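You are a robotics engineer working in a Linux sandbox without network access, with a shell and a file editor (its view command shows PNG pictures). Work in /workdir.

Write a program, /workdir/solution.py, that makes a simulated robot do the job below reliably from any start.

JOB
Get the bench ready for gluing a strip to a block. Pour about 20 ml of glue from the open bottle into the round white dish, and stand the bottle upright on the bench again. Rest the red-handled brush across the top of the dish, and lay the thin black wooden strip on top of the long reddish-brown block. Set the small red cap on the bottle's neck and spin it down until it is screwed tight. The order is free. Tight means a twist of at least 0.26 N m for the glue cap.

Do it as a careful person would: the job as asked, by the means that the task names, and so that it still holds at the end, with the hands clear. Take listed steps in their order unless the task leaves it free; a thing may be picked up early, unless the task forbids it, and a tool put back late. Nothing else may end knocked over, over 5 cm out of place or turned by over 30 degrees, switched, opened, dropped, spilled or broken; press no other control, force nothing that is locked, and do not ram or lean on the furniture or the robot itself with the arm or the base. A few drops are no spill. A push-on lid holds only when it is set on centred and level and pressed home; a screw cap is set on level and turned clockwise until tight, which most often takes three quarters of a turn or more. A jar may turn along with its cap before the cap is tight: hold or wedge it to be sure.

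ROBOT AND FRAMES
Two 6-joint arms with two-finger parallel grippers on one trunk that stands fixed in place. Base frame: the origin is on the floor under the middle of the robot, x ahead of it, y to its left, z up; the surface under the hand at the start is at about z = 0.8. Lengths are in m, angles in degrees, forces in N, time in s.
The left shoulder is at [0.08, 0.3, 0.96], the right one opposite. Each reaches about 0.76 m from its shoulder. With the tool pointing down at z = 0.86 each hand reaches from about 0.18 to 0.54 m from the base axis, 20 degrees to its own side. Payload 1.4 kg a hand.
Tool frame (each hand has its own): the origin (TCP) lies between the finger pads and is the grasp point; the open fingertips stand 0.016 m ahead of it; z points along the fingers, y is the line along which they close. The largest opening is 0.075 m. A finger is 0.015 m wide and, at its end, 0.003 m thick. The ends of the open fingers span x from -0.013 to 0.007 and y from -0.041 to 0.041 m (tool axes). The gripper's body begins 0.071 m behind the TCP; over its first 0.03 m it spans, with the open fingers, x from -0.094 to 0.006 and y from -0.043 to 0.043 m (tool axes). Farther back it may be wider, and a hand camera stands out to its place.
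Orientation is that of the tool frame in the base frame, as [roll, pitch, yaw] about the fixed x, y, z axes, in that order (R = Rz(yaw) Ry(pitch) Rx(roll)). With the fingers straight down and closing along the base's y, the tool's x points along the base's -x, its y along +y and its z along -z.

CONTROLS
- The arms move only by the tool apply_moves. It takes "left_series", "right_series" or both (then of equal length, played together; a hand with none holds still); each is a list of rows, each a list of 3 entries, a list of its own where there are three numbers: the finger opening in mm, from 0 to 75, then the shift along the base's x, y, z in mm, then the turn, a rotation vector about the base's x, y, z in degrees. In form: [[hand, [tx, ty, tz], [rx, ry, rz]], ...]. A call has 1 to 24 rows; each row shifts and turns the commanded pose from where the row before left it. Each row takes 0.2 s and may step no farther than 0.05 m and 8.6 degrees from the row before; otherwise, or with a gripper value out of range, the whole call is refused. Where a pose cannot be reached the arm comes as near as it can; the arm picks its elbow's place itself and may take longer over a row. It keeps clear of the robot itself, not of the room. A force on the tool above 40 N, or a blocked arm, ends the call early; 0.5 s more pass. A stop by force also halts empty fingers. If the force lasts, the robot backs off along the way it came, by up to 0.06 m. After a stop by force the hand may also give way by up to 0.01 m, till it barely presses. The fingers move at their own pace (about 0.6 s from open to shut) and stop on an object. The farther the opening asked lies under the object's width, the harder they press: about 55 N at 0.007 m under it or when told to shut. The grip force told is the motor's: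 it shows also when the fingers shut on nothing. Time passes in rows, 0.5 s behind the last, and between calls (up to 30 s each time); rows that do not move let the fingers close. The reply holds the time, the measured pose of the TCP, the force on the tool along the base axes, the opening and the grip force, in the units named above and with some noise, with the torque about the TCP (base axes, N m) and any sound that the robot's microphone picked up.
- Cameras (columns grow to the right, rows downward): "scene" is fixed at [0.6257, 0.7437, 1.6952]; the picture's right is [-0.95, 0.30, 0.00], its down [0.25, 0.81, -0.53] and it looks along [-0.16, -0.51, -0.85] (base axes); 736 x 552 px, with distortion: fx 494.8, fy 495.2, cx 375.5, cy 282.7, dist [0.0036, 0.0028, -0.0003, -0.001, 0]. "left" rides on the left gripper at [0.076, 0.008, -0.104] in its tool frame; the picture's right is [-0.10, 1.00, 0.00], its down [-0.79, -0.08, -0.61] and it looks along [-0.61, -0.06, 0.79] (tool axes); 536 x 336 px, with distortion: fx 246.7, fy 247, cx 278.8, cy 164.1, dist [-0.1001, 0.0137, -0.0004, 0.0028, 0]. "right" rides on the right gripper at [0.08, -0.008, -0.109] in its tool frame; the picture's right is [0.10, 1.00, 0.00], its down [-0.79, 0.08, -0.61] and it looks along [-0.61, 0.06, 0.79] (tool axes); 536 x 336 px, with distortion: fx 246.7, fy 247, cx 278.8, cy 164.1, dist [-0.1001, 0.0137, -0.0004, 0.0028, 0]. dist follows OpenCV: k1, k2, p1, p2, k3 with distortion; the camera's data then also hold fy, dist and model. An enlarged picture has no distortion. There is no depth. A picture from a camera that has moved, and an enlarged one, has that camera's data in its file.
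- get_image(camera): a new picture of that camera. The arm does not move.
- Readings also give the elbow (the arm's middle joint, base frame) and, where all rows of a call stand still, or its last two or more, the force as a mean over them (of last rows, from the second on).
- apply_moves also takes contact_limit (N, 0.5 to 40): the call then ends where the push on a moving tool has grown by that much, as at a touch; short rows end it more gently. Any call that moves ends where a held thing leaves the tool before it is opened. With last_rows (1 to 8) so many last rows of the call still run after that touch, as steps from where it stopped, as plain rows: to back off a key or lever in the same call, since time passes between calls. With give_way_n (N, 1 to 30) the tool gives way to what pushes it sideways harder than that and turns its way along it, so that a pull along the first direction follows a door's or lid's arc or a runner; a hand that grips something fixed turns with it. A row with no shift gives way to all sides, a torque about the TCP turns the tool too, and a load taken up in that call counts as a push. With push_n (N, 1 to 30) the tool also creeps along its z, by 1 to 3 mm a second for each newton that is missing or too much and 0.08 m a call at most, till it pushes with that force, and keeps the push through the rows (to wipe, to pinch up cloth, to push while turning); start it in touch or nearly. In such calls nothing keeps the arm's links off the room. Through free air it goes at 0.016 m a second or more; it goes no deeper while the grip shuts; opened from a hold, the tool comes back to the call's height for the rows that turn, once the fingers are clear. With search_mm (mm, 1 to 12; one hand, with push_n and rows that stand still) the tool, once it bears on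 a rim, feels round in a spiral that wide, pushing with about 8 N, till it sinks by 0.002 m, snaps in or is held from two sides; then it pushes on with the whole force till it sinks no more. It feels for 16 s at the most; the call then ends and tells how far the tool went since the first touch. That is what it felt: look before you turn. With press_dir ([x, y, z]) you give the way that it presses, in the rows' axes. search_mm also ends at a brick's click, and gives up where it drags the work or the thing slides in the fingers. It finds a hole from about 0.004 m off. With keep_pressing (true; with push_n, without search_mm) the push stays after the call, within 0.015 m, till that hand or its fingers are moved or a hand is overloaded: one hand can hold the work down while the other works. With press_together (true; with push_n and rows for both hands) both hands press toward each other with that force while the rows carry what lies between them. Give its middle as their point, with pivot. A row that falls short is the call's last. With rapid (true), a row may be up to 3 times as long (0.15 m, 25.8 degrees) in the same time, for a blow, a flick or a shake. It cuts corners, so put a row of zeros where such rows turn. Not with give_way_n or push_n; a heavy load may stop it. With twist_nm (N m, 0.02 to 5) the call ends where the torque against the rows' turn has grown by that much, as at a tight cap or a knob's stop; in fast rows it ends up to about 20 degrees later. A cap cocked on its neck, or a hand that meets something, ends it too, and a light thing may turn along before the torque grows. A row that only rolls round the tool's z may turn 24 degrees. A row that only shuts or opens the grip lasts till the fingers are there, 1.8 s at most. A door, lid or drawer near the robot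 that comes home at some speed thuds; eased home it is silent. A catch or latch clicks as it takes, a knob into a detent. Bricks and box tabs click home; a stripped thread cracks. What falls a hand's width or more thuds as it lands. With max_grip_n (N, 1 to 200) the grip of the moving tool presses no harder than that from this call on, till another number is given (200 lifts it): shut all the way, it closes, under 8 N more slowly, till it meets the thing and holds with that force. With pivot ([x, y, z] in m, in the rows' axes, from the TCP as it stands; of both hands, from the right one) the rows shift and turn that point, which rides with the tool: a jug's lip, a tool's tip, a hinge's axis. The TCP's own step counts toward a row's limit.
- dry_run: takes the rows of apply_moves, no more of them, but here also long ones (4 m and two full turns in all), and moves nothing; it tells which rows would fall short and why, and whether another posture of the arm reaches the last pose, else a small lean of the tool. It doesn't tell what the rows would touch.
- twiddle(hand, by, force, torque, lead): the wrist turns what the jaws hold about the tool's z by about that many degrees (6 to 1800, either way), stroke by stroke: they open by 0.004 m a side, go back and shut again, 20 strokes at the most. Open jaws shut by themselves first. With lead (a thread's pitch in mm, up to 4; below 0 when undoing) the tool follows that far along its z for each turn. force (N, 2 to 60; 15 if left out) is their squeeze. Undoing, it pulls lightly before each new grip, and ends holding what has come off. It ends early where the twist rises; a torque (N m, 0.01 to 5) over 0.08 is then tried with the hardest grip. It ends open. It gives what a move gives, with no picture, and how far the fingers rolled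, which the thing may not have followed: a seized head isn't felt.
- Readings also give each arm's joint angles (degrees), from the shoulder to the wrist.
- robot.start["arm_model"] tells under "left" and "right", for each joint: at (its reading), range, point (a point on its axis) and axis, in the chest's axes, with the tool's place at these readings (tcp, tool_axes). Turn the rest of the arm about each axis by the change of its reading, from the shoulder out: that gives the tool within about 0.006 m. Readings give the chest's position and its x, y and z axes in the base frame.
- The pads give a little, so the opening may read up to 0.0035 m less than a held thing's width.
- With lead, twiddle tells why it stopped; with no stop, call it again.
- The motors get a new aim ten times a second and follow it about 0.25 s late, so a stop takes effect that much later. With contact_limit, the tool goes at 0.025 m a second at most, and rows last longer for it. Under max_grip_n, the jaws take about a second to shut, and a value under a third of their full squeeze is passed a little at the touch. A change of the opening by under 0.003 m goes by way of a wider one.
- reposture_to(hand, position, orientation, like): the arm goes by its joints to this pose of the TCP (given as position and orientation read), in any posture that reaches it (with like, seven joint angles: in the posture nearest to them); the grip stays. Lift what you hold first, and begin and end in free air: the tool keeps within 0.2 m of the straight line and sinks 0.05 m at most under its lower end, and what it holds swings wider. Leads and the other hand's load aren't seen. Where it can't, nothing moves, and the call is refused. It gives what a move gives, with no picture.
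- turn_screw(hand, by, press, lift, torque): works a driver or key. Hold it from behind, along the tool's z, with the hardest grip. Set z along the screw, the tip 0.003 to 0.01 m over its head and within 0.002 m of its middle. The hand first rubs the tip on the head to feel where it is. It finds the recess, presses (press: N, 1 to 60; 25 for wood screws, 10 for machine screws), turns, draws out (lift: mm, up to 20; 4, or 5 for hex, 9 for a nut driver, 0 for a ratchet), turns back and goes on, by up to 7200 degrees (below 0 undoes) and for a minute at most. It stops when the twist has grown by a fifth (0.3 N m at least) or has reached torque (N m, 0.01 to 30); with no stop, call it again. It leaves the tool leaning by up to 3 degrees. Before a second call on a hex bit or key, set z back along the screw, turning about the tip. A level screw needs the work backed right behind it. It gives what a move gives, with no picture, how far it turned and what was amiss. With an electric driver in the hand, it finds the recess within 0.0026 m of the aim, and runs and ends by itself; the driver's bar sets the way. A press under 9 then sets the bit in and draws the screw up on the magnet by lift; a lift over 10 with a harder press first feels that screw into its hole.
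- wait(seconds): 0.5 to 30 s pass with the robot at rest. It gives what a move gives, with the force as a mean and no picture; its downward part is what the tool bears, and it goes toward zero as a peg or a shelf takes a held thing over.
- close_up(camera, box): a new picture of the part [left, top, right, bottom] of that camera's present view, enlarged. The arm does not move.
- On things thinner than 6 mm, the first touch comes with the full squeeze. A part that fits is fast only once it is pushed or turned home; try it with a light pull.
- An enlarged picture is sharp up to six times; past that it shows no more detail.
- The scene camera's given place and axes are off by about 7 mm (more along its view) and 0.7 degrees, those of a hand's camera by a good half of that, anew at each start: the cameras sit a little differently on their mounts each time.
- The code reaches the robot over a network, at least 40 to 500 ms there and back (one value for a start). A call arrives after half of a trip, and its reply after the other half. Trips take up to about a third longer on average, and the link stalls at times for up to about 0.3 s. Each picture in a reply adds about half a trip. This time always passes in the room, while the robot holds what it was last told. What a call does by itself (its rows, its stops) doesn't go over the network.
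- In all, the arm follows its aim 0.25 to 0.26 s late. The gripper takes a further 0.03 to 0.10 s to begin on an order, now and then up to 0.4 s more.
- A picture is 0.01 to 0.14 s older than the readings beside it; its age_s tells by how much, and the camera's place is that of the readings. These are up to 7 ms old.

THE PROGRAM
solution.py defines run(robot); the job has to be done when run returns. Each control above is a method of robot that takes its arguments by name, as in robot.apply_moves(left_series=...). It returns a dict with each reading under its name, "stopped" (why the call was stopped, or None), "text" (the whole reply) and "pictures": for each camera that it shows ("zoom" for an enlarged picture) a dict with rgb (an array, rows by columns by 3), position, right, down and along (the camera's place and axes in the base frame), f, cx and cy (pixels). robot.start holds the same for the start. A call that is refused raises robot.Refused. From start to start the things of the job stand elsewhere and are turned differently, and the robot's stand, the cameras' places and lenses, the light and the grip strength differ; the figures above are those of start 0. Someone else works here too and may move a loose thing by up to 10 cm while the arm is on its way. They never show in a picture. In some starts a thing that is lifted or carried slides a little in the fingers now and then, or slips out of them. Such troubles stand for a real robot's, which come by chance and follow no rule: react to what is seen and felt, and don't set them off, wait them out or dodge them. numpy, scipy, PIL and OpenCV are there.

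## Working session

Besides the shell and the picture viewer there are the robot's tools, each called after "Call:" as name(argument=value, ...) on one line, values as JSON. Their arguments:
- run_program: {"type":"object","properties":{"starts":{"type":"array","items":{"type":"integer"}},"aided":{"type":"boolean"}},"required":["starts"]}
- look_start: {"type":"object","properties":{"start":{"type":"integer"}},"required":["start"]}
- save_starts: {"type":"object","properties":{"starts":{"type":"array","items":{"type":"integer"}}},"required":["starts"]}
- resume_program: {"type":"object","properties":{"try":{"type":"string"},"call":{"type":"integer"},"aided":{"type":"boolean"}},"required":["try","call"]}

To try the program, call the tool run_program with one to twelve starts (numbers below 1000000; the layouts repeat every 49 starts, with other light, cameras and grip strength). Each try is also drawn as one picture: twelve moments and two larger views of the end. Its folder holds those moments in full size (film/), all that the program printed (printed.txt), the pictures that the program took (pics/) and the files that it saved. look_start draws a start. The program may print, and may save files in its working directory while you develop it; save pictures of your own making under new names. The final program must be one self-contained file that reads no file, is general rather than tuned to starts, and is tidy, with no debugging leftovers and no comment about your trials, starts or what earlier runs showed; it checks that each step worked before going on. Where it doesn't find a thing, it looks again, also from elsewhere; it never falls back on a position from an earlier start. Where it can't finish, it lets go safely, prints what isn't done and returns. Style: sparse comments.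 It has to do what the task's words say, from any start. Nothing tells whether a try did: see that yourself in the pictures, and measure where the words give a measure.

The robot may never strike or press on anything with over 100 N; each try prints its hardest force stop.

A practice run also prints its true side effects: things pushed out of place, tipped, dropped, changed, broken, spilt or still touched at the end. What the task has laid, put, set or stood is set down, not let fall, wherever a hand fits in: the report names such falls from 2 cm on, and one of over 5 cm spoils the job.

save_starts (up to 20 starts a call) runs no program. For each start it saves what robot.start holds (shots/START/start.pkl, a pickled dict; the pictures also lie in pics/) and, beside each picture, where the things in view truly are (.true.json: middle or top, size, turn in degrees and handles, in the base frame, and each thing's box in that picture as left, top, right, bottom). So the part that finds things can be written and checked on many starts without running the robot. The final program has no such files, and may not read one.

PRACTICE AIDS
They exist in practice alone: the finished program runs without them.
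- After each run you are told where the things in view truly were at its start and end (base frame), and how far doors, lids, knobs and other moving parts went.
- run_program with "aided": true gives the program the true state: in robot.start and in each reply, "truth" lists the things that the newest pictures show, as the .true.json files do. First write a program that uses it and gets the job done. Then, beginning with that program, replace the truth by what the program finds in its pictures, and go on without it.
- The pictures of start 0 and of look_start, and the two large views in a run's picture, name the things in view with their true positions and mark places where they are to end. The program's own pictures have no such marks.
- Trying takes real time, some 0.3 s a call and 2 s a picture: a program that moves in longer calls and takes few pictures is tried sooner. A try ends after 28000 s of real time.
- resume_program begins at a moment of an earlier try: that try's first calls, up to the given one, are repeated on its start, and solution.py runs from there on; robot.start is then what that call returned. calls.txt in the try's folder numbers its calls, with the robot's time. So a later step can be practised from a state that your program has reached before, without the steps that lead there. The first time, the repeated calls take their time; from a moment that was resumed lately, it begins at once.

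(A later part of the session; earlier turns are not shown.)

```bash
cd /workdir; cat src/f_eyes.py
```

```text
# ---------------------------------------------------------------- seeing

FINGER_ENDS = np.array([TIP * [1, side, 1] + [0, side * 0.0375, 0] for side in (-1, 1)])


class Eyes:
    """The cameras: their calibration, and keeping track of where the things are."""

    def __init__(self, rig):
        self.rig, self.map = rig, BenchMap()
        picture = rig.robot.start["pictures"]["scene"]
        self.overview = View(picture, camera_pose(picture))
        self.scene_error, self.calibrated = np.eye(4), False
        self.axes = {}

    def mask(self, view, own=None, alone=False):
        """Hide what the arms cover."""
        hidden = np.zeros(view.shape, np.uint8)
        pad = 0.004 if self.calibrated else 0.03
        for arm in [own] if alone else self.rig.arms.values():
            parts = gripper_parts(arm.width)
            if arm is own:
                tool = view.T @ inv(arm.mount)
                hidden |= grow(fill(view.shape, [view.project(carry(tool, part)) for part in parts]),
                               1.5 * view.f[0] / 250)
                continue
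            parts = [part for part in (carry(arm.T, part) for part in parts) if view.depth(part).min() > 0.02]
            hidden |= grow(fill(view.shape, [view.project(part) for part in parts]),
                           min(pad * view.scale(arm.T[:3, 3]), 0.03 * view.f[0]))
            for centre, radius in zip(*arm.spheres()):
                uv = view.project(centre)
                if radius and view.depth(centre) > 0.05 and abs(uv).max() < 3000:
                    cv2.circle(hidden, tuple(int(x) for x in uv), int((radius + pad) * view.scale(centre)), 1, -1)
        view.hidden = hidden > 0
        return view

    def scene(self, box=None):
        """A picture from the fixed camera, or an enlarged part of it."""
        if box is None:
            picture = self.rig.robot.get_image(camera="scene")["pictures"]["scene"]
        else:
            picture = self.rig.robot.close_up(camera="scene", box=[int(x) for x in box])["pictures"]["zoom"]
        return self.mask(View(picture, self.scene_error @ camera_pose(picture), self.overview.cork))

    def look(self, arm):
        """A picture from the hand; the cork in it tells where the hand really is."""
        picture = self.rig.robot.get_image(camera=arm.hand)["pictures"][arm.hand]
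        view = self.mask(View(picture, arm.T @ arm.mount), arm)
        self.axes[arm.hand] = camera_pose(picture)[:3, :3]
        if self.calibrated:
            clear = self.screened(view)
            if self.map.locate(clear, 8) or self.map.locate(clear, 24):
                drift = arm.drift_to(clear.T @ inv(arm.mount))
                distance, angle = gap(drift, np.eye(4))
                if distance < 0.012 and angle < 3 * DEG:
                    arm.drift, view.T, view.located = drift, clear.T, True
                    arm.follow()
                    self.map.add(clear, 0.3)
        return view

    def steer_by(self, arm, thing, within):
        """Correct the hand's pose by a known thing just ahead of it; False if that is not seen near its place."""
        view = self.mask(self.look(arm), arm, alone=True)
        T, edged = thing.refine([view], lambda x: shifted(thing.T, x), [within / 4] * 3,
                                (0.6 * within, 0.004, 0.002, 0.001))
        seen = edged > 0.45 and gap(thing.T, T)[0] < within
        if seen:
            arm.drift = arm.drift_to(shifted(arm.T, thing.place - T[:3, 3]))
        return seen

    def zoom(self, arm, view, points):
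        """An enlarged picture around some points from the hand that took the view."""
        picture = self.rig.robot.close_up(camera=arm.hand, box=view.frame(points))["pictures"]["zoom"]
        T = arm.T @ arm.mount @ pose(self.axes[arm.hand].T @ camera_pose(picture)[:3, :3])
        return self.mask(View(picture, T, view.cork), arm)

    def around(self, thing, reach=130):
        """An enlarged picture of a thing's surroundings from the fixed camera."""
        return self.scene(self.overview.frame(thing.place + box([-reach, reach], [-reach, reach], [0, 60])))

    def tiles(self):
        """Enlarged pictures from the fixed camera that together cover the arms' workplace."""
        x, y = mesh(np.linspace(0.25, 0.78, 24), np.linspace(-0.52, 0.6, 48))
        uv = self.overview.project(np.c_[x, y, np.full(len(x), BENCH)])
        uv = uv[self.overview.inside(uv)]
        size = np.array(self.overview.shape[::-1])
        step = size / np.clip(1150 / self.overview.scale(np.array([0.5, 0, BENCH])), 2, 3.6)
        views = []
        while len(uv) > 15:
            corners = np.clip(uv[::3, None] - step * [[0, 0], [0, 1], [1, 0], [1, 1]], 0, size - step).reshape(-1, 2)
            covered = (abs(uv - (corners + step / 2)[:, None]) <= step / 2 + 0.1).all(-1)
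            best = np.argmax(covered @ (1 + np.linalg.norm(uv - uv.mean(0), axis=1) ** 3))
            views.append(self.scene(np.r_[corners[best], corners[best] + step]))
            uv = uv[~covered[best]]
        return views

    def calibrate(self, shots):
        """Fit the fixed camera's error, the arms' errors and the hand cameras' mounts to the cork seen."""
        arms, scene, start = list(self.rig.arms.values()), self.overview.T, self.rig.robot.start
        mounts, tips = [arm.mount for arm in arms], []
        for arm in arms:
            lens = View(start["pictures"][arm.hand], arm.mount)
            found = find_fingertips([view for owner, _, view, _ in shots if owner is arm], lens.project(FINGER_ENDS))
            tips.append(None if found is None else lens.rays(found)[:, :2])
        per_arm = np.r_[np.array([0.5, 0.35, 0.5, 2, 2, 2.5]) * DEG, 0.003, 0.003, 0.007, [0.5 * DEG] * 3, [0.002] * 3]
        spread = np.r_[0.007, 0.007, 0.014, [0.6 * DEG] * 3, per_arm, per_arm, [0.13 * DEG] * 6 * len(shots)]
        homes = [read_joints(start, arm.hand) for arm in arms]

        def errors_of(x, k):
            """Joint offsets, the shift that leaves the first reading nearly true, and the camera's mount."""
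            own, hand = x[6 + 15 * k:][:15], arms[k].hand
            shift = own[12:] + (fk(hand, homes[k]) - fk(hand, homes[k] + own[:6]))[:3, 3]
            return own[:6], shift, mounts[k] @ nudge(own[6:12])

        def cameras(x):
            known = [errors_of(x, k) for k in range(2)]
            for (arm, reading, _, _), play in zip(shots, x[36:].reshape(-1, 6)):
                offset, base, mount = known[arms.index(arm)]
                yield shifted(fk(arm.hand, reading + offset + play), base) @ mount

        def misfit(x):
            errors, fixed = [np.zeros(1)], scene @ nudge(x[:6])
            for T, (_, _, _, found) in zip(cameras(x), shots):
                if found:
                    rays, points = (a[::len(a) // 25 + 1] for a in found)
                    there = on_plane(fixed, (points - scene[:3, 3]) @ scene[:3, :3])
                    errors.append((on_plane(T, rays) - there)[:, :2].ravel() / 0.0003)
            for k, seen in enumerate(tips):
                if seen is not None:
                    local = carry(inv(errors_of(x, k)[2]), FINGER_ENDS)
                    errors.append((local[:, :2] / local[:, 2:] - seen).ravel() / 0.0015)
            return np.concatenate(errors)

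        x = solve(misfit, spread)
        self.overview.T = scene @ nudge(x[:6])
        self.scene_error, self.calibrated = self.overview.T @ inv(scene), True
        for T, (_, _, view, _) in zip(cameras(x), shots):
            view.T = T
        for k, arm in enumerate(arms):
            arm.offset, arm.base, arm.mount = errors_of(x, k)

    def survey(self):
        """Map the bench, learn the errors of the cameras and the arms, and find the things."""
        rig, arms = self.rig, list(self.rig.arms.values())
        lifts = {arm: arm.line(arm.T, shifted(arm.T, 0.1 * UP)) for arm in arms}
        rig.play({arm: np.vstack([lift, joint_path(lift[-1], mirrored(arm.hand, PARK))])
                  for arm, lift in lifts.items()})
        tiles = self.tiles()
        for view in tiles:
            self.map.add(view)
        shots = []
        for q in SURVEY:
            rig.play({arm: joint_path(arm.q, mirrored(arm.hand, q)) for arm in arms}, rest=2)
            for arm in arms:
                shots.append([arm, arm.reading, self.look(arm), None])
        for _ in range(3):
            for shot in shots:
                shot[3] = shot[3] or self.map.locate(shot[2], 60)
            located = [(view, found) for _, _, view, found in shots if found]
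            if len(located) >= len(shots) - 2:
                break
            for view, _ in sorted(located, key=lambda pair: -len(pair[1][0])):
                self.map.add(view, 0.45)
        self.calibrate(shots)
        self.map = BenchMap()
        for view in tiles:
            view.T = self.scene_error @ view.T
            self.map.add(view)
        for pair in zip(shots[::2], shots[1::2]):
            for arm, reading, _, _ in pair:
                arm.reading = reading
            for arm, _, view, _ in pair:
                self.mask(view, arm)
        views = sorted((view for _, _, view, _ in shots), key=lambda view: not view.located)
        for view in views:
            if not view.located:
                self.map.locate(view, 8)
            self.map.add(view, 0.45)
        self.outline_bench(tiles + views)
        for thing in rig.things.values():
            self.seek(thing, tiles + views)

    def outline_bench(self, views):
        """The corners of the stretch of cork that the views show."""
        x, y = np.arange(0.1, 1.05, 0.005), np.arange(-0.85, 0.95, 0.005)
        points = np.stack([*np.meshgrid(x, y, indexing="ij"), np.full((len(x), len(y)), BENCH)], -1)
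        cork, seen = np.zeros(points.shape[:2]), np.zeros(points.shape[:2])
        for view in views:
            uv, away = view.project(points), unit(points - view.T[:3, 3])
            weight = view.shows(uv) * (away @ view.T[:3, 2] > 0.5) * away[..., 2] ** 2
            cork, seen = cork + weight * sample(view.colour("cork"), uv), seen + weight
        vote = np.where(seen > 0.05, np.where(cork > 0.5 * seen, 1.0, -1.0), 0)
        spans = [np.s_[40:120], np.s_[110:250]]
        for axis in (0, 1, 0, 1):
            total = np.r_[0, np.cumsum(np.moveaxis(vote, axis, 0)[:, spans[1 - axis]].sum(1) - 0.5)]
            gain = np.triu(total[None] - total[:, None])
            spans[axis] = slice(*np.unravel_index(np.argmax(gain), gain.shape))
        self.rig.low = np.array([x[spans[0].start], y[spans[1].start]])
        self.rig.high = np.array([x[spans[0].stop - 1], y[spans[1].stop - 1]])

    def screened(self, view, thing=None):
        """The view without the things that could cover this one or be mistaken for it."""
        covers, larger = [np.zeros(view.shape, bool)], True
        for other in self.rig.things.values():
            larger &= other is not thing
            if other.known and other is not thing and (thing is None or other is not thing.support):
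                if larger or other.place[2] > BENCH + 0.01:
                    covers.append(other.silhouette(view))
        return view.without(grow(np.any(covers, 0), 2))

    def ground(self, view, support=None):
        """Where the view shows what may lie around a thing: cork, its support, or the drop at the front."""
        height, width = view.shape
        v, u = mesh(np.arange(0, height, 4) + 1.5, np.arange(0, width, 4) + 1.5)
        beyond = on_plane(view.T, view.rays(np.c_[u, v]))[:, 0] < self.rig.low[0] + 0.012
        beyond = cv2.resize(0.85 * beyond.reshape(-(-height // 4), -1).astype(np.float32), (width, height))
        return np.max([view.colour("cork"), beyond] + ([view.colour(support.parts[0][0])] if support else []), 0)

    def seek(self, thing, views, within=None):
        """Find a thing on its support or else on the bench, if need be within some way of its last place."""
        low, high = self.rig.low + (-0.004 if thing.name == "strip" else 0.015), self.rig.high - [0.025, 0]
        if within and thing.T is not None:
            low, high = np.maximum(low, thing.place[:2] - within), np.minimum(high, thing.place[:2] + within)
        support = thing.support
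        if support:
            reach = support.size[0] / 2
            if self.search(thing, views, support.place[:2] - reach, support.place[:2] + reach):
                return True
        thing.support = None
        if self.search(thing, views, low, high):
            return True
        thing.support = support
        return False

    def search(self, thing, views, low, high):
        """Find a thing between two corners, checked in all the views that show that place."""
        views = [self.screened(view, thing) for view in views]
        grounds = [self.ground(view, thing.support) for view in views]
        hits = filter(None, (thing.find(view, low, high, thing.level, ground) for view, ground in zip(views, grounds)))
        tried, best = [], (0.38 if thing.name == "felt" else 0.45, None)
        for T, merit in sorted(hits, key=lambda hit: -hit[1]):
            if len(tried) < 4 and all(gap(T, other)[0] > 0.008 for other in tried):
                tried.append(T)
                showing = [k for k, view in enumerate(views) if thing.score(view, T[None])[1][0] > 0.45]
                if len(showing) > 1:
                    T, edged = thing.fit_flat([views[k] for k in showing], T, (0.004, 0.002, 0.001))
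                    fit = np.mean([thing.score(views[k], T[None], grounds[k])[0] for k in showing])
                    merit = edged * np.sqrt(fit) * len(showing) ** 0.15
                elif T[0, 3] < self.rig.low[0] + 0.012:
                    merit *= 0.6
                if merit > best[0] and (T[:2, 3] > low - 0.004).all() and (T[:2, 3] < high + 0.01).all():
                    best = merit, T
        for view in views:
            view.maps.clear()
        if best[1] is not None:
            thing.T, thing.lost = best[1], False
        return best[1] is not None

    def confirm(self, thing, views):
        """Refit a thing where it is thought to be: its pose and how outline, colours and cover agree, or None."""
        views = [self.screened(view, thing) for view in views if 0.03 < view.depth(thing.place) < view.f[0] / 400]
        views = [view for view in views if thing.score(view, thing.T[None])[1][0] > 0.4]
        if not views:
            return None
        T, edged = thing.fit_flat(views, thing.T, spread=0.005)
        return T, edged, *np.mean([(thing.score(view, T[None])[0][0], thing.bare(view, T)) for view in views], 0)

    def review(self, views, focus=None):
        """Check the things in sight and look for those that have left their place; True if the focus is seen."""
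        seen, held = False, [arm.held for arm in self.rig.arms.values()]
        for thing in self.rig.things.values():
            if thing.T is None or thing in held:
                continue
            steep = [view for view in views if thing is focus or unit(view.T[:3, 3] - thing.place)[2] > 0.4]
            found = self.confirm(thing, steep)
            if found is None:
                continue
            T, edged, fit, bare = found
            empty = bare > (0.55 if thing.name in ("felt", "bottle") else 0.2)
            covered = bare < 0.05 and not thing.support
            thing.lost = empty or edged + fit < (0.35 if covered else 0.6)
            wanted = gap(thing.T, T)[0] > 0.008 or focus and thing is focus.support
            if thing.lost:
                self.seek(thing, views + [self.around(thing)], 0.16)
            elif edged > 0.45 and thing is focus or edged > 0.6 and wanted:
                thing.T = T
            seen |= thing is focus and not thing.lost
        return seen

    def vantages(self, arm, point, distances, steepness):
        """Postures whose camera faces a point, and what each costs."""
        azimuth, down, roll, distance = mesh(np.arange(0, 360, 12) * DEG, np.array(steepness) * DEG,
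                                             np.arange(-120, 121, 20) * DEG, distances)
        R = pointing(azimuth, np.pi / 2 - down)
        q = arm.posture(pose(R @ rz(roll + np.pi / 2) @ rx(-10 * DEG),
                             point - distance[:, None] * R[:, :, 2]) @ inv(arm.mount))
        q = q[arm.slack(q) > 5 * DEG]
        if not len(q):
            return q, np.zeros(0)
        floor, room = self.rig.clearance(arm, q, partner=mirrored(self.rig.other(arm).hand, PARK))
        cost = ramp(arm.slack(q), 25 * DEG, 0) ** 2 + ramp(floor, 0.12, 0.02) ** 2 + ramp(room, 0.05, 0.01) ** 2
        cost += 0.1 * abs(q - arm.q).max(1)
        free = (floor > 0.04) & (room > 0.02)
        return q[free], cost[free]

    def hunt(self, thing):
        """Look for a missing thing from the fixed camera, then from above its last place, then from everywhere."""
        rig = self.rig
        if thing.known:
            return
        for arm in rig.arms.values():
            rig.park(arm)
        views = self.tiles()
        self.review(views)
        if thing.known or self.seek(thing, views, 0.25):
            return
        stops = [(arm, mirrored(arm.hand, q)) for arm in rig.arms.values() for q in SURVEY]
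        for arm in rig.arms.values() if thing.T is not None else []:
            q, cost = self.vantages(arm, thing.place, [0.3], (50, 65, 80))
            stops = [(arm, q[k]) for k in np.argsort(cost)[:1]] + stops
        for arm, q in stops:
            rig.park(rig.other(arm))
            rig.travel(arm, q, rest=2)
            views = [self.look(arm)]
            self.review(views)
            if thing.known or self.seek(thing, views + [self.scene()]):
                return
        raise Trouble(f"the {thing.name} is not to be seen")

    def glue_in(self, dish, view):
        """Millilitres in the dish, from how far the glue reaches along its floor and up its far wall."""
        view = self.screened(view, dish)
        T, edged = dish.fit_flat([view], dish.T, (0.005, 0.002, 0.001))
        if edged < 0.5:
            T, edged = dish.fit_flat([view], dish.T, (0.012, 0.007, 0.004, 0.002, 0.001))
        along = np.arange(-25, 26, 0.2)
        radius, height = 29 + np.minimum(along, 0) + 0.04 * np.maximum(along - 8, -8), 7 + np.maximum(along, 0)
        away = T[:3, 3] - view.T[:3, 3]
        angle = np.arctan2(away[1], away[0]) + np.linspace(-75, 75, 51)[:, None] * DEG
        profile = np.stack([radius * np.cos(angle), radius * np.sin(angle), height + 0 * angle], -1) / 1000
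        uv = view.project(T[:3, 3] + profile)
        yellow = sample(view.tone[..., 1], uv)[view.shows(uv).all(1)]
        if edged < 0.5 or len(yellow) < 8:
            raise Trouble("the dish is not in sight")
        yellow -= np.median(yellow[:, along > 19])
        floor = np.median(yellow[:, along < -3])
        border = 0.53 * floor if floor > 0.13 else 0.13
        reach = np.median(along[np.argmax(np.cumsum(yellow - border, 1), 1)])
        return np.interp(reach, [-25, -16, -10, -5, 2, 7.6, 25], [0, 0.4, 2.5, 5, 8.5, 13, 59])

    def in_hand(self, arm, view, guess):
        """Where the held thing appears in the tool's frame, and how well its outline was seen."""
        thing, T = arm.held, arm.T
        spread = np.array([0.004, 0.001, 0.004, 0.015, 0.15, 0.015, 0.004])
        if thing.name == "cap":
            spread[:6] = 0.0003, 0.0003, 0.0003, 0.005, 0.015, 0.005

        def fit(start, reaches):
            fitted, edged = thing.refine([view], lambda x: T @ nudge(x[:6]) @ start @ pose(p=x[6] * UP),
                                         spread, reaches)
            return inv(T) @ fitted, edged

        best = fit(guess, (0.0015, 0.001))
        margin = best[1] + 0.12
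        for slid in np.arange(0, min(thing.size[2] * 0.6, 0.035), 0.006) if best[1] < 0.8 else []:
            hold, edged = fit(guess @ pose(p=-slid * UP), (0.005, 0.003, 0.002, 0.001))
            if edged > max(margin, best[1]) and (inv(guess) @ hold)[2, 3] < 0.003:
                best = hold, edged
        return best
```

```bash
cd /workdir; cat src/d_things.py; cat dev/tools.py dev/xc.py
```

```text
# ---------------------------------------------------------------- the things

def lathe(*rings, count=28):
    angle = np.arange(count) * 2 * np.pi / count
    return np.vstack([np.c_[r * np.cos(angle), r * np.sin(angle), np.full(count, z)] for r, z in rings]) / 1000


def slab(outline, *layers):
    """A shape symmetric about z = 8 mm; each layer is a half thickness and how far it stays inside the outline."""
    start = outline[0][0]
    return np.array([[max(x, start + inset * (start < -80)), side * max(y - inset, 0), 8 + way * half]
                     for x, y in outline for half, inset in layers for side in (1, -1) for way in (1, -1)]) / 1000


def facing_up(x, y, z):
    points = box(x, y, [z])
    return points, np.tile(UP, (len(points), 1))


def facing_out(*rings, rise=0.0):
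    points = lathe(*rings, count=14)
    return points, unit(unit(points * [1, 1, 0]) + rise * UP)


def sides(x, y, z):
    along, across = np.linspace(-0.8, 0.8, 5) * x, np.linspace(-0.8, 0.8, 5) * y
    return (np.vstack([box(along, [-y], [z]), box(along, [y], [z]), box([-x], across, [z]), box([x], across, [z])]),
            np.repeat([[0, -1.0, 0], [0, 1, 0], [-1, 0, 0], [1, 0, 0]], 5, 0))


def outward(view, T, points, tangents):
    """Pixels of points on a closed curve and its outward normals in the picture."""
    uv = view.project(carry(T, points))
    along = unit(view.project(carry(T, points + 1e-3 * tangents)) - uv)
    normal = np.c_[along[:, 1], -along[:, 0]]
    return uv, normal * np.sign((normal * (uv - uv.mean(0))).sum(1))[:, None]


def summit(merit, height, steps):
    """Per row, the middle of the peak of height around the best merit, and the index of that."""
    best = np.clip(np.argmax(merit, 1), 3, merit.shape[1] - 4)
    row, around = np.arange(len(best)), best[:, None] + np.arange(-3, 4)
    top = height[row[:, None], around]
    weight = np.maximum(top - 0.6 * top.max(1, keepdims=True), 0) + 1e-6
    return (weight * steps[around]).sum(1) / weight.sum(1), (row, best)


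class Thing:
    """Convex parts (for outlines), colour probes (for finding) and a size; x is its length."""

    def __init__(self, name, size, symmetry, parts, probes, seed, ring=None, seat=None):
        self.name, self.size, self.symmetry = name, np.array(size) / 1000, symmetry * DEG
        self.seat = (seat or size[2]) / 1000
        self.parts, self.probes, self.ring = parts, probes, ring
        self.seed = seed[0], np.array(seed[1]) / 1000
        self.round = symmetry == 0
        self.T = self.support = None
        self.lost = False
        x, y, z = size[0] / 2, size[1] / 2, size[2]
        self.fence = facing_out((x + 5, 0)) if self.round else sides(x + 5, y + 5, 0)
        self.skin = np.vstack([part for _, part in parts]) if self.round else box(
            np.linspace(-x, x, int(x / 7) + 1), [-y, y], [0, z])

    @property
    def place(self):
        return self.T[:3, 3]

    @property
    def level(self):
        """The height of what it lies on."""
        return BENCH + (self.support.seat if self.support else 0)

    @property
    def known(self):
        return self.T is not None and not self.lost

    def distance(self, points, T=None):
        local = carry(inv(self.T if T is None else T), points)
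        height = abs(local[..., 2] - self.size[2] / 2) - self.size[2] / 2
        if self.round:
            radius = self.size[0] / 2
            if self.name == "bottle":
                radius = np.interp(local[..., 2], [0.07, 0.091], [radius, 0.0145])
            out = [np.hypot(local[..., 0], local[..., 1]) - radius, height]
        else:
            out = [abs(local[..., 0]) - self.size[0] / 2, abs(local[..., 1]) - self.size[1] / 2, height]
        return np.linalg.norm(np.maximum(out, 0), axis=0) + np.minimum(np.max(out, 0), 0)

    def silhouette(self, view, T=None):
        T = self.T if T is None else T
        if view.depth(carry(T, self.skin)).min() < 0.02:
            return np.zeros(view.shape, bool)
        return fill(view.shape, [view.project(carry(T, part)) for _, part in self.parts]) > 0

    def score(self, view, poses, ground=None):
        """How well the colours fit at each pose, and how much of the thing is in sight there."""
        def probe(points, normals, image, cull=True):
            world = carry(poses, points)
            uv = view.project(world)
            front = (unit(view.T[:3, 3] - world) * carry(pose(poses[:, :3, :3]), normals)).sum(-1) > 0.15
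            front |= not cull
            return sample(image, uv), front & view.shows(uv), front

        total, shown, count = np.ones(len(poses)), 0, 0
        for colour, (points, normals) in self.probes:
            value, seen, front = probe(points, normals, view.colour(colour))
            total *= np.where(seen.any(1), (value * seen).sum(1) / np.maximum(seen.sum(1), 1) + 0.02, 0.7)
            shown, count = shown + seen.sum(1), count + front.sum(1)
        total **= 1 / len(self.probes)
        if ground is not None:
            points, normals = self.fence
            low, seen_low, _ = probe(points, normals, ground, False)
            high, seen_high, _ = probe(points + self.size * UP, normals, ground, False)
            free = np.where(seen_low & seen_high, 0.15 + 0.85 * np.maximum(low, high), 0.8)
            total *= free.mean(1) ** 2
        return total, shown / np.maximum(count, 1)

    def edges(self, view, T, reach):
        """Rows of model point, image normal and the edge seen near it; and how many were sought."""
        span = (reach * view.scale(carry(T, self.size * UP / 2)[0]) + 5.5) // 1
        steps = np.arange(-span, span + 0.1, 0.5)
        bias = np.exp(-0.5 * (steps[6:-6] / span) ** 2)
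        outlines = [view.project(carry(T, part)).astype(np.float32) for _, part in self.parts]
        hulls = [cv2.convexHull(uv, returnPoints=False)[:, 0] for uv in outlines]
        rows, count = [np.zeros((0, 7))], 0
        for k, ((colour, part), hull) in enumerate(zip(self.parts, hulls)):
            if colour is None:
                continue
            a, b = part[hull], part[np.roll(hull, -1)]
            length = np.linalg.norm(outlines[k][np.roll(hull, -1)] - outlines[k][hull], axis=1)
            at = np.r_[0, np.cumsum(length)]
            where = np.linspace(0, at[-1], int(np.clip(at[-1] / 3, 24, 110)), endpoint=False) + 0.01
            i = np.clip(np.searchsorted(at, where) - 1, 0, len(a) - 1)
            points = a[i] + ((where - at[i]) / np.maximum(length[i], 1e-6))[:, None] * (b[i] - a[i])
            uv, normal = outward(view, T, points, unit(b[i] - a[i]))
            keep = view.shows(uv, 3) & view.shows(uv + 3 * normal) & view.shows(uv - 3 * normal)
            for j, other in enumerate(hulls):
                if j != k:
                    keep &= [cv2.pointPolygonTest(outlines[j][other], p, True) < -2
                             for p in (uv + 2.5 * normal).tolist()]
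            if keep.any():
                line = uv[keep, None] + steps[:, None] * normal[keep, None]
                seen, own = sample(view.contrast(), line), sample(view.colour(colour), line)
                if self.name in ("block", "strip"):
                    own = np.maximum(own, sample(view.colour("shade"), line))
                slope = np.linalg.norm(seen[:, 8:-4] - seen[:, 4:-8], axis=-1)
                sharp = slope * (own[:, :-12] + 0.05) * view.shows(line[:, 6:-6])
                beyond = (1.15 - own[:, 12:]) * (1 + sample(view.colour("cork"), line[:, 12:]))
                found, best = summit(sharp * beyond * bias, slope, steps[6:-6])
                pixels = uv[keep] + found[:, None] * normal[keep]
                rows.append(np.c_[points[keep], normal[keep], pixels][sharp[best] > 16])
                count += keep.sum()
        if self.ring and view.scale(carry(T, self.size * UP)[0]) > 1100:
            points = lathe(self.ring, count=72)
            uv, normal = outward(view, T, points, unit(np.cross(UP, points)))
            keep = view.shows(uv, 3) & (unit(points[:, :2]) @ unit(carry(inv(T), view.T[:3, 3])[0, :2]) > -0.1)
            if keep.any():
                red = sample(view.tone[..., 0], uv[keep, None] + steps[:, None] * normal[keep, None])
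                red = red[:, 6:-6] - red.min(1, keepdims=True)
                found, best = summit(red * bias, red, steps[6:-6])
                pixels = uv[keep] + found[:, None] * normal[keep]
                rows.append(np.c_[points[keep], normal[keep], pixels][red[best] > 0.15])
                count += keep.sum()
        return np.vstack(rows), count

    def refine(self, views, place, prior, reaches=(0.005, 0.002, 0.001)):
        """Fit place(x) to the outline; prior holds the spread of each unknown. Returns pose and support."""
        x, prior, support = np.zeros(len(prior)), np.asarray(prior), 0.0
        for reach in reaches:
            data = [(view, *self.edges(view, place(x), reach)) for view in views]
            if sum(len(rows) for _, rows, _ in data) < 10:
                return place(x), 0.0

            depths = [view.depth(carry(place(x), rows[:, :3])) * max(1, view.scale(place(x)[:3, 3]) * 0.0005)
                      for view, rows, _ in data]
            firm = np.sqrt(max(sum(map(len, depths)) / 30, 1)) / prior

            def misfit(x):
                errors = []
                for (view, rows, _), depth in zip(data, depths):
                    points = carry(place(x), rows[:, :3])
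                    across = ((view.project(points) - rows[:, 5:]) * rows[:, 3:5]).sum(1)
                    errors.append(across * view.depth(points) / depth)
                return np.concatenate(errors + [x * firm])
            fit = least_squares(misfit, x, bounds=(-4 * prior, 4 * prior), x_scale=prior, f_scale=0.8, xtol=1e-3,
                                ftol=1e-4, loss="cauchy" if reach < 0.003 else "soft_l1")
            x = fit.x
            support = (abs(fit.fun[:-len(x)]) < 1.6).sum() / sum(count for _, _, count in data)
        return place(x), support

    def fit_flat(self, views, start, reaches=(0.007, 0.004, 0.002, 0.001), spread=0.02):
        return self.refine(views, lambda x: start @ standing(x[0], x[1], x[2], 0),
                           [spread, spread, 1e-3 if self.round else 15 * spread], reaches)

    def bare(self, view, T):
        """The share of its outline that shows only the surface it should lie on."""
        parts = [fill(view.shape, [view.project(carry(T, part))]).astype(int) * (1 if colour else -9)
                 for colour, part in self.parts]
        inside = grow(np.sum(parts, 0) > 0, -1 - 0.0005 * view.scale(T[:3, 3])) & ~view.hidden
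        on_block = self.support is not None and not self.support.round
        under = np.maximum(view.colour("cork"), 0.35 * view.colour("maroon") * on_block)
        return under[inside].mean() if inside.any() else 0.0

    def find(self, view, low, high, z, ground):
        """The best pose lying flat at height z between two corners, with its merit; None if unseen."""
        colour, seed = self.seed
        v, u = np.nonzero((view.colour(colour) > 0.5) & ~view.hidden)
        if len(u) < 12:
            return None
        thin = np.random.default_rng(0).permutation(len(u))[:20000]
        spots = on_plane(view.T, view.rays(np.c_[u, v][thin]), z + seed[2])[:, :2]
        spots = spots[(spots > low + seed[0]).all(1) & (spots < high - seed[0]).all(1)]
        if not len(spots):
            return None
        cell = 0.004 if self.size[1] < 0.04 else 0.006
        if self.name == "felt":
            spread = [-35, -18, 0, 18, 35]
            spots = (spots[::len(spots) // 1500 + 1, None] + box(spread, spread, [0])[:, :2]).reshape(-1, 2)
        spots = np.unique(np.round(spots / cell), axis=0)[:, None] * cell
        yaw = np.arange(0, max(self.symmetry - 1e-6, 1e-6), 9 * DEG)
        centres = spots[::len(spots) * len(yaw) // 30000 + 1] - seed[0] * np.c_[np.cos(yaw), np.sin(yaw)]
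        poses = standing(centres[..., 0], centres[..., 1], yaw, z).reshape(-1, 4, 4)
        if len(poses) > 3000:
            rough = view.project(carry(poses, self.probes[0][1][0][::2]))
            poses = poses[np.argsort(-sample(view.colour(self.probes[0][0]), rough).mean(1))[:6000]]
        score, shown = self.score(view, poses, ground)
        score *= ramp(shown, 0.2, 0.7)
        best = None
        for _ in range(3):
            k = np.argmax(score)
            if score[k] < 0.25 or best and score[k] < best[1] ** 2:
                break
            score[np.linalg.norm(poses[:, :2, 3] - poses[k, :2, 3], axis=1) < 0.025] = 0
            T, support = self.fit_flat([view], poses[k])
            fit, sight = self.score(view, T[None], ground)
            merit = np.sqrt(fit[0]) * support * ramp(sight[0], 0.2, 0.7)
            if best is None or merit > best[1]:
                best = T, merit
        return best if best and best[1] > 0.35 else None


def make_things():
    """The things, tall and large ones first."""
    bulb = [(-82.5, 3), (-80, 8), (-75, 12.5), (-66, 15), (-56, 14), (-38, 9.5)]
    things = [
        Thing("bottle", (53, 53, 114), 0,
              [("label", lathe((26, 1), (26.8, 4), (26.8, 70), (24.7, 75), (14, 88))),
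               ("label", lathe((11.6, 88), (11.6, 113.5)))],
              [("cream", facing_out((23, 77), (18, 83), rise=0.8)),
               ("label", facing_out((26.5, 15), (26.5, 35), (26.5, 58))),
               ("neck", facing_out((11.5, 97), (11.5, 108)))], ("cream", (0, 0, 80)), ring=(13.8, 88), seat=96),
        Thing("dish", (69, 69, 35), 0, [("grey", lathe((31.5, 0.5), (33.3, 4), (34.8, 28), (35, 34.7)))],
              [("grey", (lathe((31.5, 35), (18, 35), count=14), np.tile(UP, (28, 1)))),
               ("grey", facing_out((33, 8), (33.5, 22)))],
              ("grey", (0, 0, 35)), seat=33),
        Thing("block", (195, 60, 18), 180, [("maroon", box([-97.5, 97.5], [-30, 30], [0, 18]))],
              [("maroon", facing_up(np.linspace(-90, 90, 7), [-23, 0, 23], 18))], ("maroon", (0, 0, 18))),
        Thing("brush", (165, 30, 16), 360,
              [("red", slab(bulb, (1.5, 0), (5, 3), (6.5, 8))),
               ("red", slab([(-40, 9.5), (-8, 9.5)], (2, 0), (5, 2.5))),
               ("grey", slab([(-8, 12), (28, 12)], (3, 0), (6, 2.5))),
               ("black", np.vstack([slab([(28, 12.3), (76, 13.3)], (3, 0), (5.5, 2)), slab([(82.5, 13)], (2, 0))]))],
              [("red", facing_up([-76, -58, -48, -38, -28, -16], [-5, 0, 5], 12)),
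               ("grey", facing_up([0, 10, 20], [-7, 0, 7], 14)),
               ("black", facing_up([38, 55, 72], [-7, 0, 7], 13))], ("red", (-45, 0, 12))),
        Thing("cap", (29, 29, 24), 0, [("gloss", lathe((14.5, 0), (14.5, 22.5), (13.5, 24)))],
              [("red", facing_out((14.5, 4), (14.5, 14))),
               ("gloss", (lathe((11, 24), (5, 24), count=8), np.tile(UP, (16, 1))))],
              ("red", (0, 0, 20))),
        Thing("strip", (89, 20, 7), 180, [("ebony", box([-44.2, 44.2], [-9.7, 9.7], [0, 6.9]))],
              [("ebony", facing_up(np.linspace(-40, 40, 7), [-6, 0, 6], 7))], ("ebony", (0, 0, 7))),
        Thing("felt", (70, 50, 30), 180,
              [("grey", box([-34, 34], [-24, 24], [1, 7])), (None, box([-33, 33], [-23, 23], [7, 30]))],
              [("grey", sides(35, 25, 4)), ("cork", facing_up([-22, 0, 22], [-14, 14], 30))], ("grey", (0, 0, 4))),
    ]
    return {thing.name: thing for thing in things}



import pickle, time, os, faulthandler
HANG=[]
def rearm():
    if not HANG: HANG.append(open('hang.txt','w'))
    faulthandler.dump_traceback_later(240,file=HANG[0])
np.set_printoptions(precision=2,suppress=True,linewidth=200)
NM={'glue bottle':'bottle','glue dish':'dish','glue brush':'brush','ebony strip':'strip','mahogany block':'block','glue cap':'cap','felt buffing block':'felt'}
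class Tap:
    def __init__(s,robot,count=0):
        s.r=robot; s.start=robot.start; s.Refused=robot.Refused; s.count=count; s.truth={}; s.log=[]; s.t=0; s.wall={}; s.note(robot.start)
    def note(s,r):
        s.t=r.get('time_s',s.t)
        for t in r.get('truth',[]) or []:
            s.truth[NM.get(t['name'],t['name'])]=t
    def __getattr__(s,name):
        def f(**k):
            w=time.time(); t=s.t; rearm(); r=getattr(s.r,name)(**k); rearm(); s.count+=1; s.note(r); s.last=r; a=s.wall.setdefault(name,[0,0,0]); a[0]+=1; a[1]+=time.time()-w; a[2]+=s.t-t
            s.log.append((name,k,{a:b for a,b in r.items() if a!='pictures'}))
            if 'out of reach' in r.get('text',''): print('SHORT',s.count,extra(r))
            if r.get('stopped'): print('STOP',s.count,r['stopped'][11:65])
            return r
        return f
    def pose(s,n):
        t=s.truth[n]; return standing(t['centre'][0],t['centre'][1],t['yaw']*DEG,t['foot_top_z'][0])
def use_truth(rig,names=None):
    for n,th in rig.things.items():
        if n in rig.robot.truth and (names is None or n in names): th.T=rig.robot.pose(n)
    b=rig.robot.truth.get('cork-faced assembly bench')
    if b: rig.low=np.array(b['top'][:2])-[.29,.62]; rig.high=np.array(b['top'][:2])+[.29,.62]
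def save_state(rig,eyes,name,job=None,quiet=False):
    d=dict(count=rig.robot.count,truth=rig.robot.truth,low=rig.low,high=rig.high,
      arms={h:{k:(v.name if isinstance(v,Thing) else v) for k,v in vars(a).items()} for h,a in rig.arms.items()},
      things={n:{k:(v.name if isinstance(v,Thing) else v) for k,v in vars(t).items() if k not in('parts','probes','seed','fence','skin','ring','size')} for n,t in rig.things.items()},
      grain=eyes.map.grain.astype(np.float16),known=eyes.map.known,scene_error=eyes.scene_error,oT=eyes.overview.T,start=rig.robot.start,axes=eyes.axes,job={k:v for k,v in vars(job).items() if isinstance(v,(int,float,bool,str,set,list,np.ndarray,np.bool_))} if job else {})
    pickle.dump(d,open(f'state_{name}.pkl','wb')); quiet or print('state',name,'call',rig.robot.count,'t',rig.robot.t)
def load_state(robot,path):
    d=pickle.load(open(path,'rb')); tap=Tap(robot,d['count']); tap.truth={**d['truth'],**tap.truth}; tap.start=d['start']
    rig=Rig(tap); eyes=Eyes(rig); rig.low,rig.high=(d['low'],d['high']) if 'low' in d else (np.array([d['wall']-.58,d['edge']]),np.array([d['wall'],d['edge']+1.24]))
    for n,t in d['things'].items(): vars(rig.things[n]).update(t); rig.things[n].support=rig.things.get(t.get('support'))
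    for h,a in d['arms'].items():
        vars(rig.arms[h]).update(a); rig.arms[h].held=rig.things[a['held']] if a['held'] else None
    eyes.map.grain=d['grain'].astype(np.float32); eyes.map.known=d['known']; eyes.scene_error=d['scene_error']; eyes.overview.T=d['oT']; eyes.calibrated=True; eyes.axes=d.get('axes',{}); rig.saved=d.get('job',{})
    return rig,eyes
def keep(name,**k):
    pickle.dump({a:(dict(rgb=v.rgb,f=v.f,c=v.c,dist=v.dist,T=v.T,cork=v.cork,hidden=np.packbits(v.hidden)) if isinstance(v,View) else v) for a,v in k.items()},open(name+'.pkl','wb'))
def pour_poses(lip,psi,sigma,theta):
    R=rz(psi)@ry(theta); return pose(R@rz(sigma),lip-(R@np.array([.011,0,.114])))
def ring(T,r,z): return carry(T,lathe((r,z[0]),(r,z[1])))
def extra(r): return [l for l in r['text'].split('\n') if not l.startswith(('left_','right_','chest','time_s','left joints','right joints'))]
def err(rig,th,T=None):
    T=th.T if T is None else T; t=rig.robot.truth.get(th.name)
    if t is None or T is None: return '?'
    d=(carry(T,th.size*UP/2)[0]-t['centre'])*1000; a='' if th.round else f" {((heading(T)-t['yaw']*DEG+th.symmetry/2)%th.symmetry-th.symmetry/2)/DEG:.0f}d"
    return f"{d.round(1)}{a} lean {lean(T)/DEG:.0f}/{t.get('tilt')}"
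def spy(cls,name,after):
    f=getattr(cls,name)
    def g(s,*a,**k):
        r=f(s,*a,**k); after(s,r,*a,**k); return r
    setattr(cls,name,g)
def say(rig,*a):
    print(f'[{rig.robot.count} {rig.robot.t:.0f}s]',*a,file=open('log.txt','a'))
    if a[0] in ('TROUBLE','DONE'): print(f'[{rig.robot.count}]',*a)
def spies():
    def conf(s,r,th,views):
        if r and (r[1]<.5 or r[2]<.4 or r[3]>(.45 if th.name in('bottle','felt') else .1) or gap(r[0],th.T)[0]>.006):
            say(s.rig,'  confirm',th.name,f'{r[1]:.2f} {r[2]:.2f} bare {r[3]:.2f}',err(s.rig,th,r[0]),'was',err(s.rig,th))
            if r[1]+r[2]<.7 or r[3]>(.5 if th.name in('bottle','felt') else .15): keep(f'c{s.rig.robot.count}_{th.name}',v=s.screened(views[0],th),T=th.T,fit=r[0],truth=s.rig.robot.truth.get(th.name))
    spy(Eyes,'confirm',conf)
    spy(Eyes,'look',lambda s,r,arm: s.calibrated and not r.located and say(s.rig,'  not located'))
    spy(Eyes,'seek',lambda s,r,th,*a,**k: s.rig.robot.t>34 and say(s.rig,'  seek',th.name,r,err(s.rig,th)))
    def hold(s,r,arm,view,guess):
        d=inv(guess)@r[0]; say(s.rig,'  hold',arm.held.name,f'{r[1]:.2f}','change',(d[:3,3]*1000).round(1),(rotvec(d[:3,:3])/DEG).round(),'belief',err(s.rig,arm.held,arm.T@arm.hold),'w',arm.width); keep(f'h{s.rig.robot.count}_{arm.held.name}',v=view,T=arm.T@guess,fit=arm.T@r[0],tool=arm.T)
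    spy(Eyes,'in_hand',hold)
    spy(Hands,'rake',lambda s,r,th: say(s.rig,'pulled',th.name,th.place,err(s.rig,th)))
    spy(Hands,'grasp',lambda s,r,arm,th,g: say(s.rig,'grasp',arm.hand,th.name,f'tilt {np.arccos(np.clip(-g[2,2],-1,1))/DEG*-np.sign(g[2,0]):.0f} x {g[0,3]*1000:.0f}',r,err(s.rig,th),'w',arm.width,'drift',(arm.drift[:3,3]*1000).round(1)))
    spy(Hands,'lower',lambda s,r,arm,T: say(s.rig,'lowered',((arm.T-T)[:3,3]*1000).round(1),arm.held and err(s.rig,arm.held)))
    spy(Hands,'release',lambda s,r,arm,*a: say(s.rig,'released',arm.hand))
    hunt=Eyes.hunt
    def h(s,th):
        if not th.known: hunt(s,th); say(s.rig,'hunted',th.name,err(s.rig,th))
    Eyes.hunt=h
def dev_attempt(rig,f):
    try: f(); say(rig,'DONE',f.__name__); return True
    except Trouble as e: say(rig,'TROUBLE',f.__name__,e)

def wrap(angle): return (angle + np.pi) % (2 * np.pi) - np.pi
def capsetup(robot,path):
    global rig,eyes,tap,job,H,L,R,b,c,at,rep,pic
    spies(); rig,eyes=load_state(robot,path); tap=rig.robot; job=Job(rig,eyes); H=job.hands
    L,R=rig.arms['left'],rig.arms['right']; b,c=job.bottle,job.cap
    def at(a,h): return b.T@pose(rz(a),h*UP)@inv(L.hold)
    def rep(tag,look=True):
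        r=tap.last
        if look: eyes.look(L)
        tb,tc=tap.truth['bottle'],tap.truth['cap']; T=L.T@L.hold
        print(tag,tap.count,((T[:3,3]-b.place)*1000).round(1),round(heading(T)/DEG),'F',r.get('left_mean force',r['left_ft_force']),'M',r['left_moment'],'w',L.width,'cap',tc['centre'],tc['yaw'],tc['tilt'],'b',tb['centre'],tb['yaw'],tb['tilt'],extra(r)[:3] if r.get('stopped') or 'ound' in r['text'] else '')
    def pic(n):
        v=eyes.look(L); keep(n,v=v,z=eyes.zoom(L,v,np.vstack([ring(b.T,30,(70,114)),ring(c.T,16,(0,24))])),b=b.T,c=c.T)
def jac(hand,q):
    T=fk(hand,q); D=fk(hand,q+1e-5*np.eye(6))
    return np.c_[D[:,:3,3]-T[:3,3],rotvec(D[:,:3,:3]@T[:3,:3].T)]/1e-5
def more_spies():
    def glue(s,r,dish,view):
        b=s.rig.things['bottle']; say(s.rig,'  glue',f'{r:.1f} tilt {lean(b.T)/DEG:.1f}',err(s.rig,b)); keep('glue',z=view,d=dish.T,b=b.T)
    spy(Eyes,'glue_in',glue)
    spy(Eyes,'steer_by',lambda s,r,arm,th,w: say(s.rig,'  steer',r,(arm.drift[:3,3]*1000).round(1),'cap',[s.rig.robot.truth.get('cap',{}).get(k) for k in('yaw','tilt','foot_top_z')],'bottle yaw',s.rig.robot.truth.get('bottle',{}).get('yaw')))
    for name in ('lay_strip','pour','set_cap','tighten','rest_brush'):
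        def wrapit(name,f):
            def g(s):
                save_state(s.rig,s.eyes,f'{s.rig.robot.count}_{name}',s,quiet=True); say(s.rig,'BEGIN',name)
                try: f(s)
                except Trouble as e: say(s.rig,'FAILED',name,e); raise
                say(s.rig,'END',name)
            g.__name__=name; return g
        setattr(Job,name,wrapit(name,getattr(Job,name)))
    play=Rig.play
    def p(s,paths,speed=1.,rest=0,touching=False):
        play(s,paths,speed,rest,touching)
        if touching and speed==.4 and rest==2:
            t=list(paths)[0]; say(s,'  twist',round((t.moment[2]-s.other(t).moment[2])/2,2),t.moment[2],'w',t.width)
    Rig.play=p
def verdict(job,lacks):
    say(job.rig,'LACKS',lacks); print('lacks',lacks,'poured',round(job.poured,1),'cpu',round(time.process_time()),'wall',round(sum(v[1] for v in job.rig.robot.wall.values())))
def resume_job(robot,path):
    spies(); more_spies(); rig,eyes=load_state(robot,path); job=Job(rig,eyes); vars(job).update(rig.saved); return job
class Abort(BaseException): pass
def watchdog(limit=1100,fails=4):
    note=Tap.note
    def n(s,r):
        note(s,r); b=s.truth.get('bottle')
        if s.t>limit: raise Abort('too long')
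        if b and b.get('tilt',0)>60 and b['centre'][2]<.835: raise Abort('bottle down')
    Tap.note=n
    clear=Job.clear_hands; count=[0]
    def c(s):
        count[0]+=1
        if count[0]>fails+1: raise Abort('too many failures')
        return clear(s)
    Job.clear_hands=c
def cap_spies():
    slide=Rig.slide
    def sl(s,arm,T,speed=.6,rest=0,touching=False):
        was=arm.T; cap=arm.held and arm.held.name=='cap' and touching and speed==.12 and T[2,3]>.87
        if cap:
            b,c=s.things['bottle'],s.things['cap']; tb,tc=s.robot.truth['bottle'],s.robot.truth['cap']
            A=np.array([unit(arm.T[:3,0]*[1,1,0]),unit(arm.T[:3,1]*[1,1,0])])
            if c.place[2]>.9135: say(s,'  peck true',(A@(np.array(tc['centre'])-tb['centre'])*1000).round(1),'belief',(A@(carry(c.T,c.size*UP/2)[0]-b.place)*1000).round(1),'z',round(tc['foot_top_z'][0]*1000-914),round(c.place[2]*1000-914,1),'tilt',tc['tilt'],tb['tilt'])
        slide(s,arm,T,speed,rest,touching)
        if cap: say(s,'    step',round(c.place[2]*1000-914,1),'lag',round((arm.T-T)[2,3]*1000,1),'btilt',s.robot.truth['bottle']['tilt'],s.robot.truth['cap']['tilt'])
    Rig.slide=sl
def guarded(job,f):
    try: verdict(job,f())
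    except (Abort,Trouble) as e: print('ABORT',e); say(job.rig,'ABORT',e)
def only(*names):
    und=Job.undone
    Job.undone=lambda s:[(l,f) for l,f in und(s) if f.__name__ in names]
def start(robot,limit=1100,fails=4):
    spies(); more_spies(); cap_spies(); watchdog(limit,fails); tap=Tap(robot); rig=Rig(tap); eyes=Eyes(rig); job=Job(rig,eyes)
    eyes.survey(); say(rig,'survey',' | '.join(n+' '+err(rig,t) for n,t in rig.things.items())); return job
```

```bash
cd /workdir; ls runs | wc -l; ls runs/073_start24504; grep -rIl -i "spil" runs --include=*.txt | head; grep -rIh -i "spil" runs --include=*.txt | sort | uniq -c | sort -rn | head -20; cat runs/073_start24504/printed.txt; df -h /workdir | tail -1; nproc
```

```text
270
calls.txt
film
film.png
pics
printed.txt
solution.py
pour failed: a move was stopped: stopped in row 19 (right hand): the held thing left the tool; the commanded pose is now the measured one
pour failed: the dish is not in sight
rest_brush failed: a move was stopped: the arm did not get there
/dev/vda        252G   14G   68G  17% /
2
```

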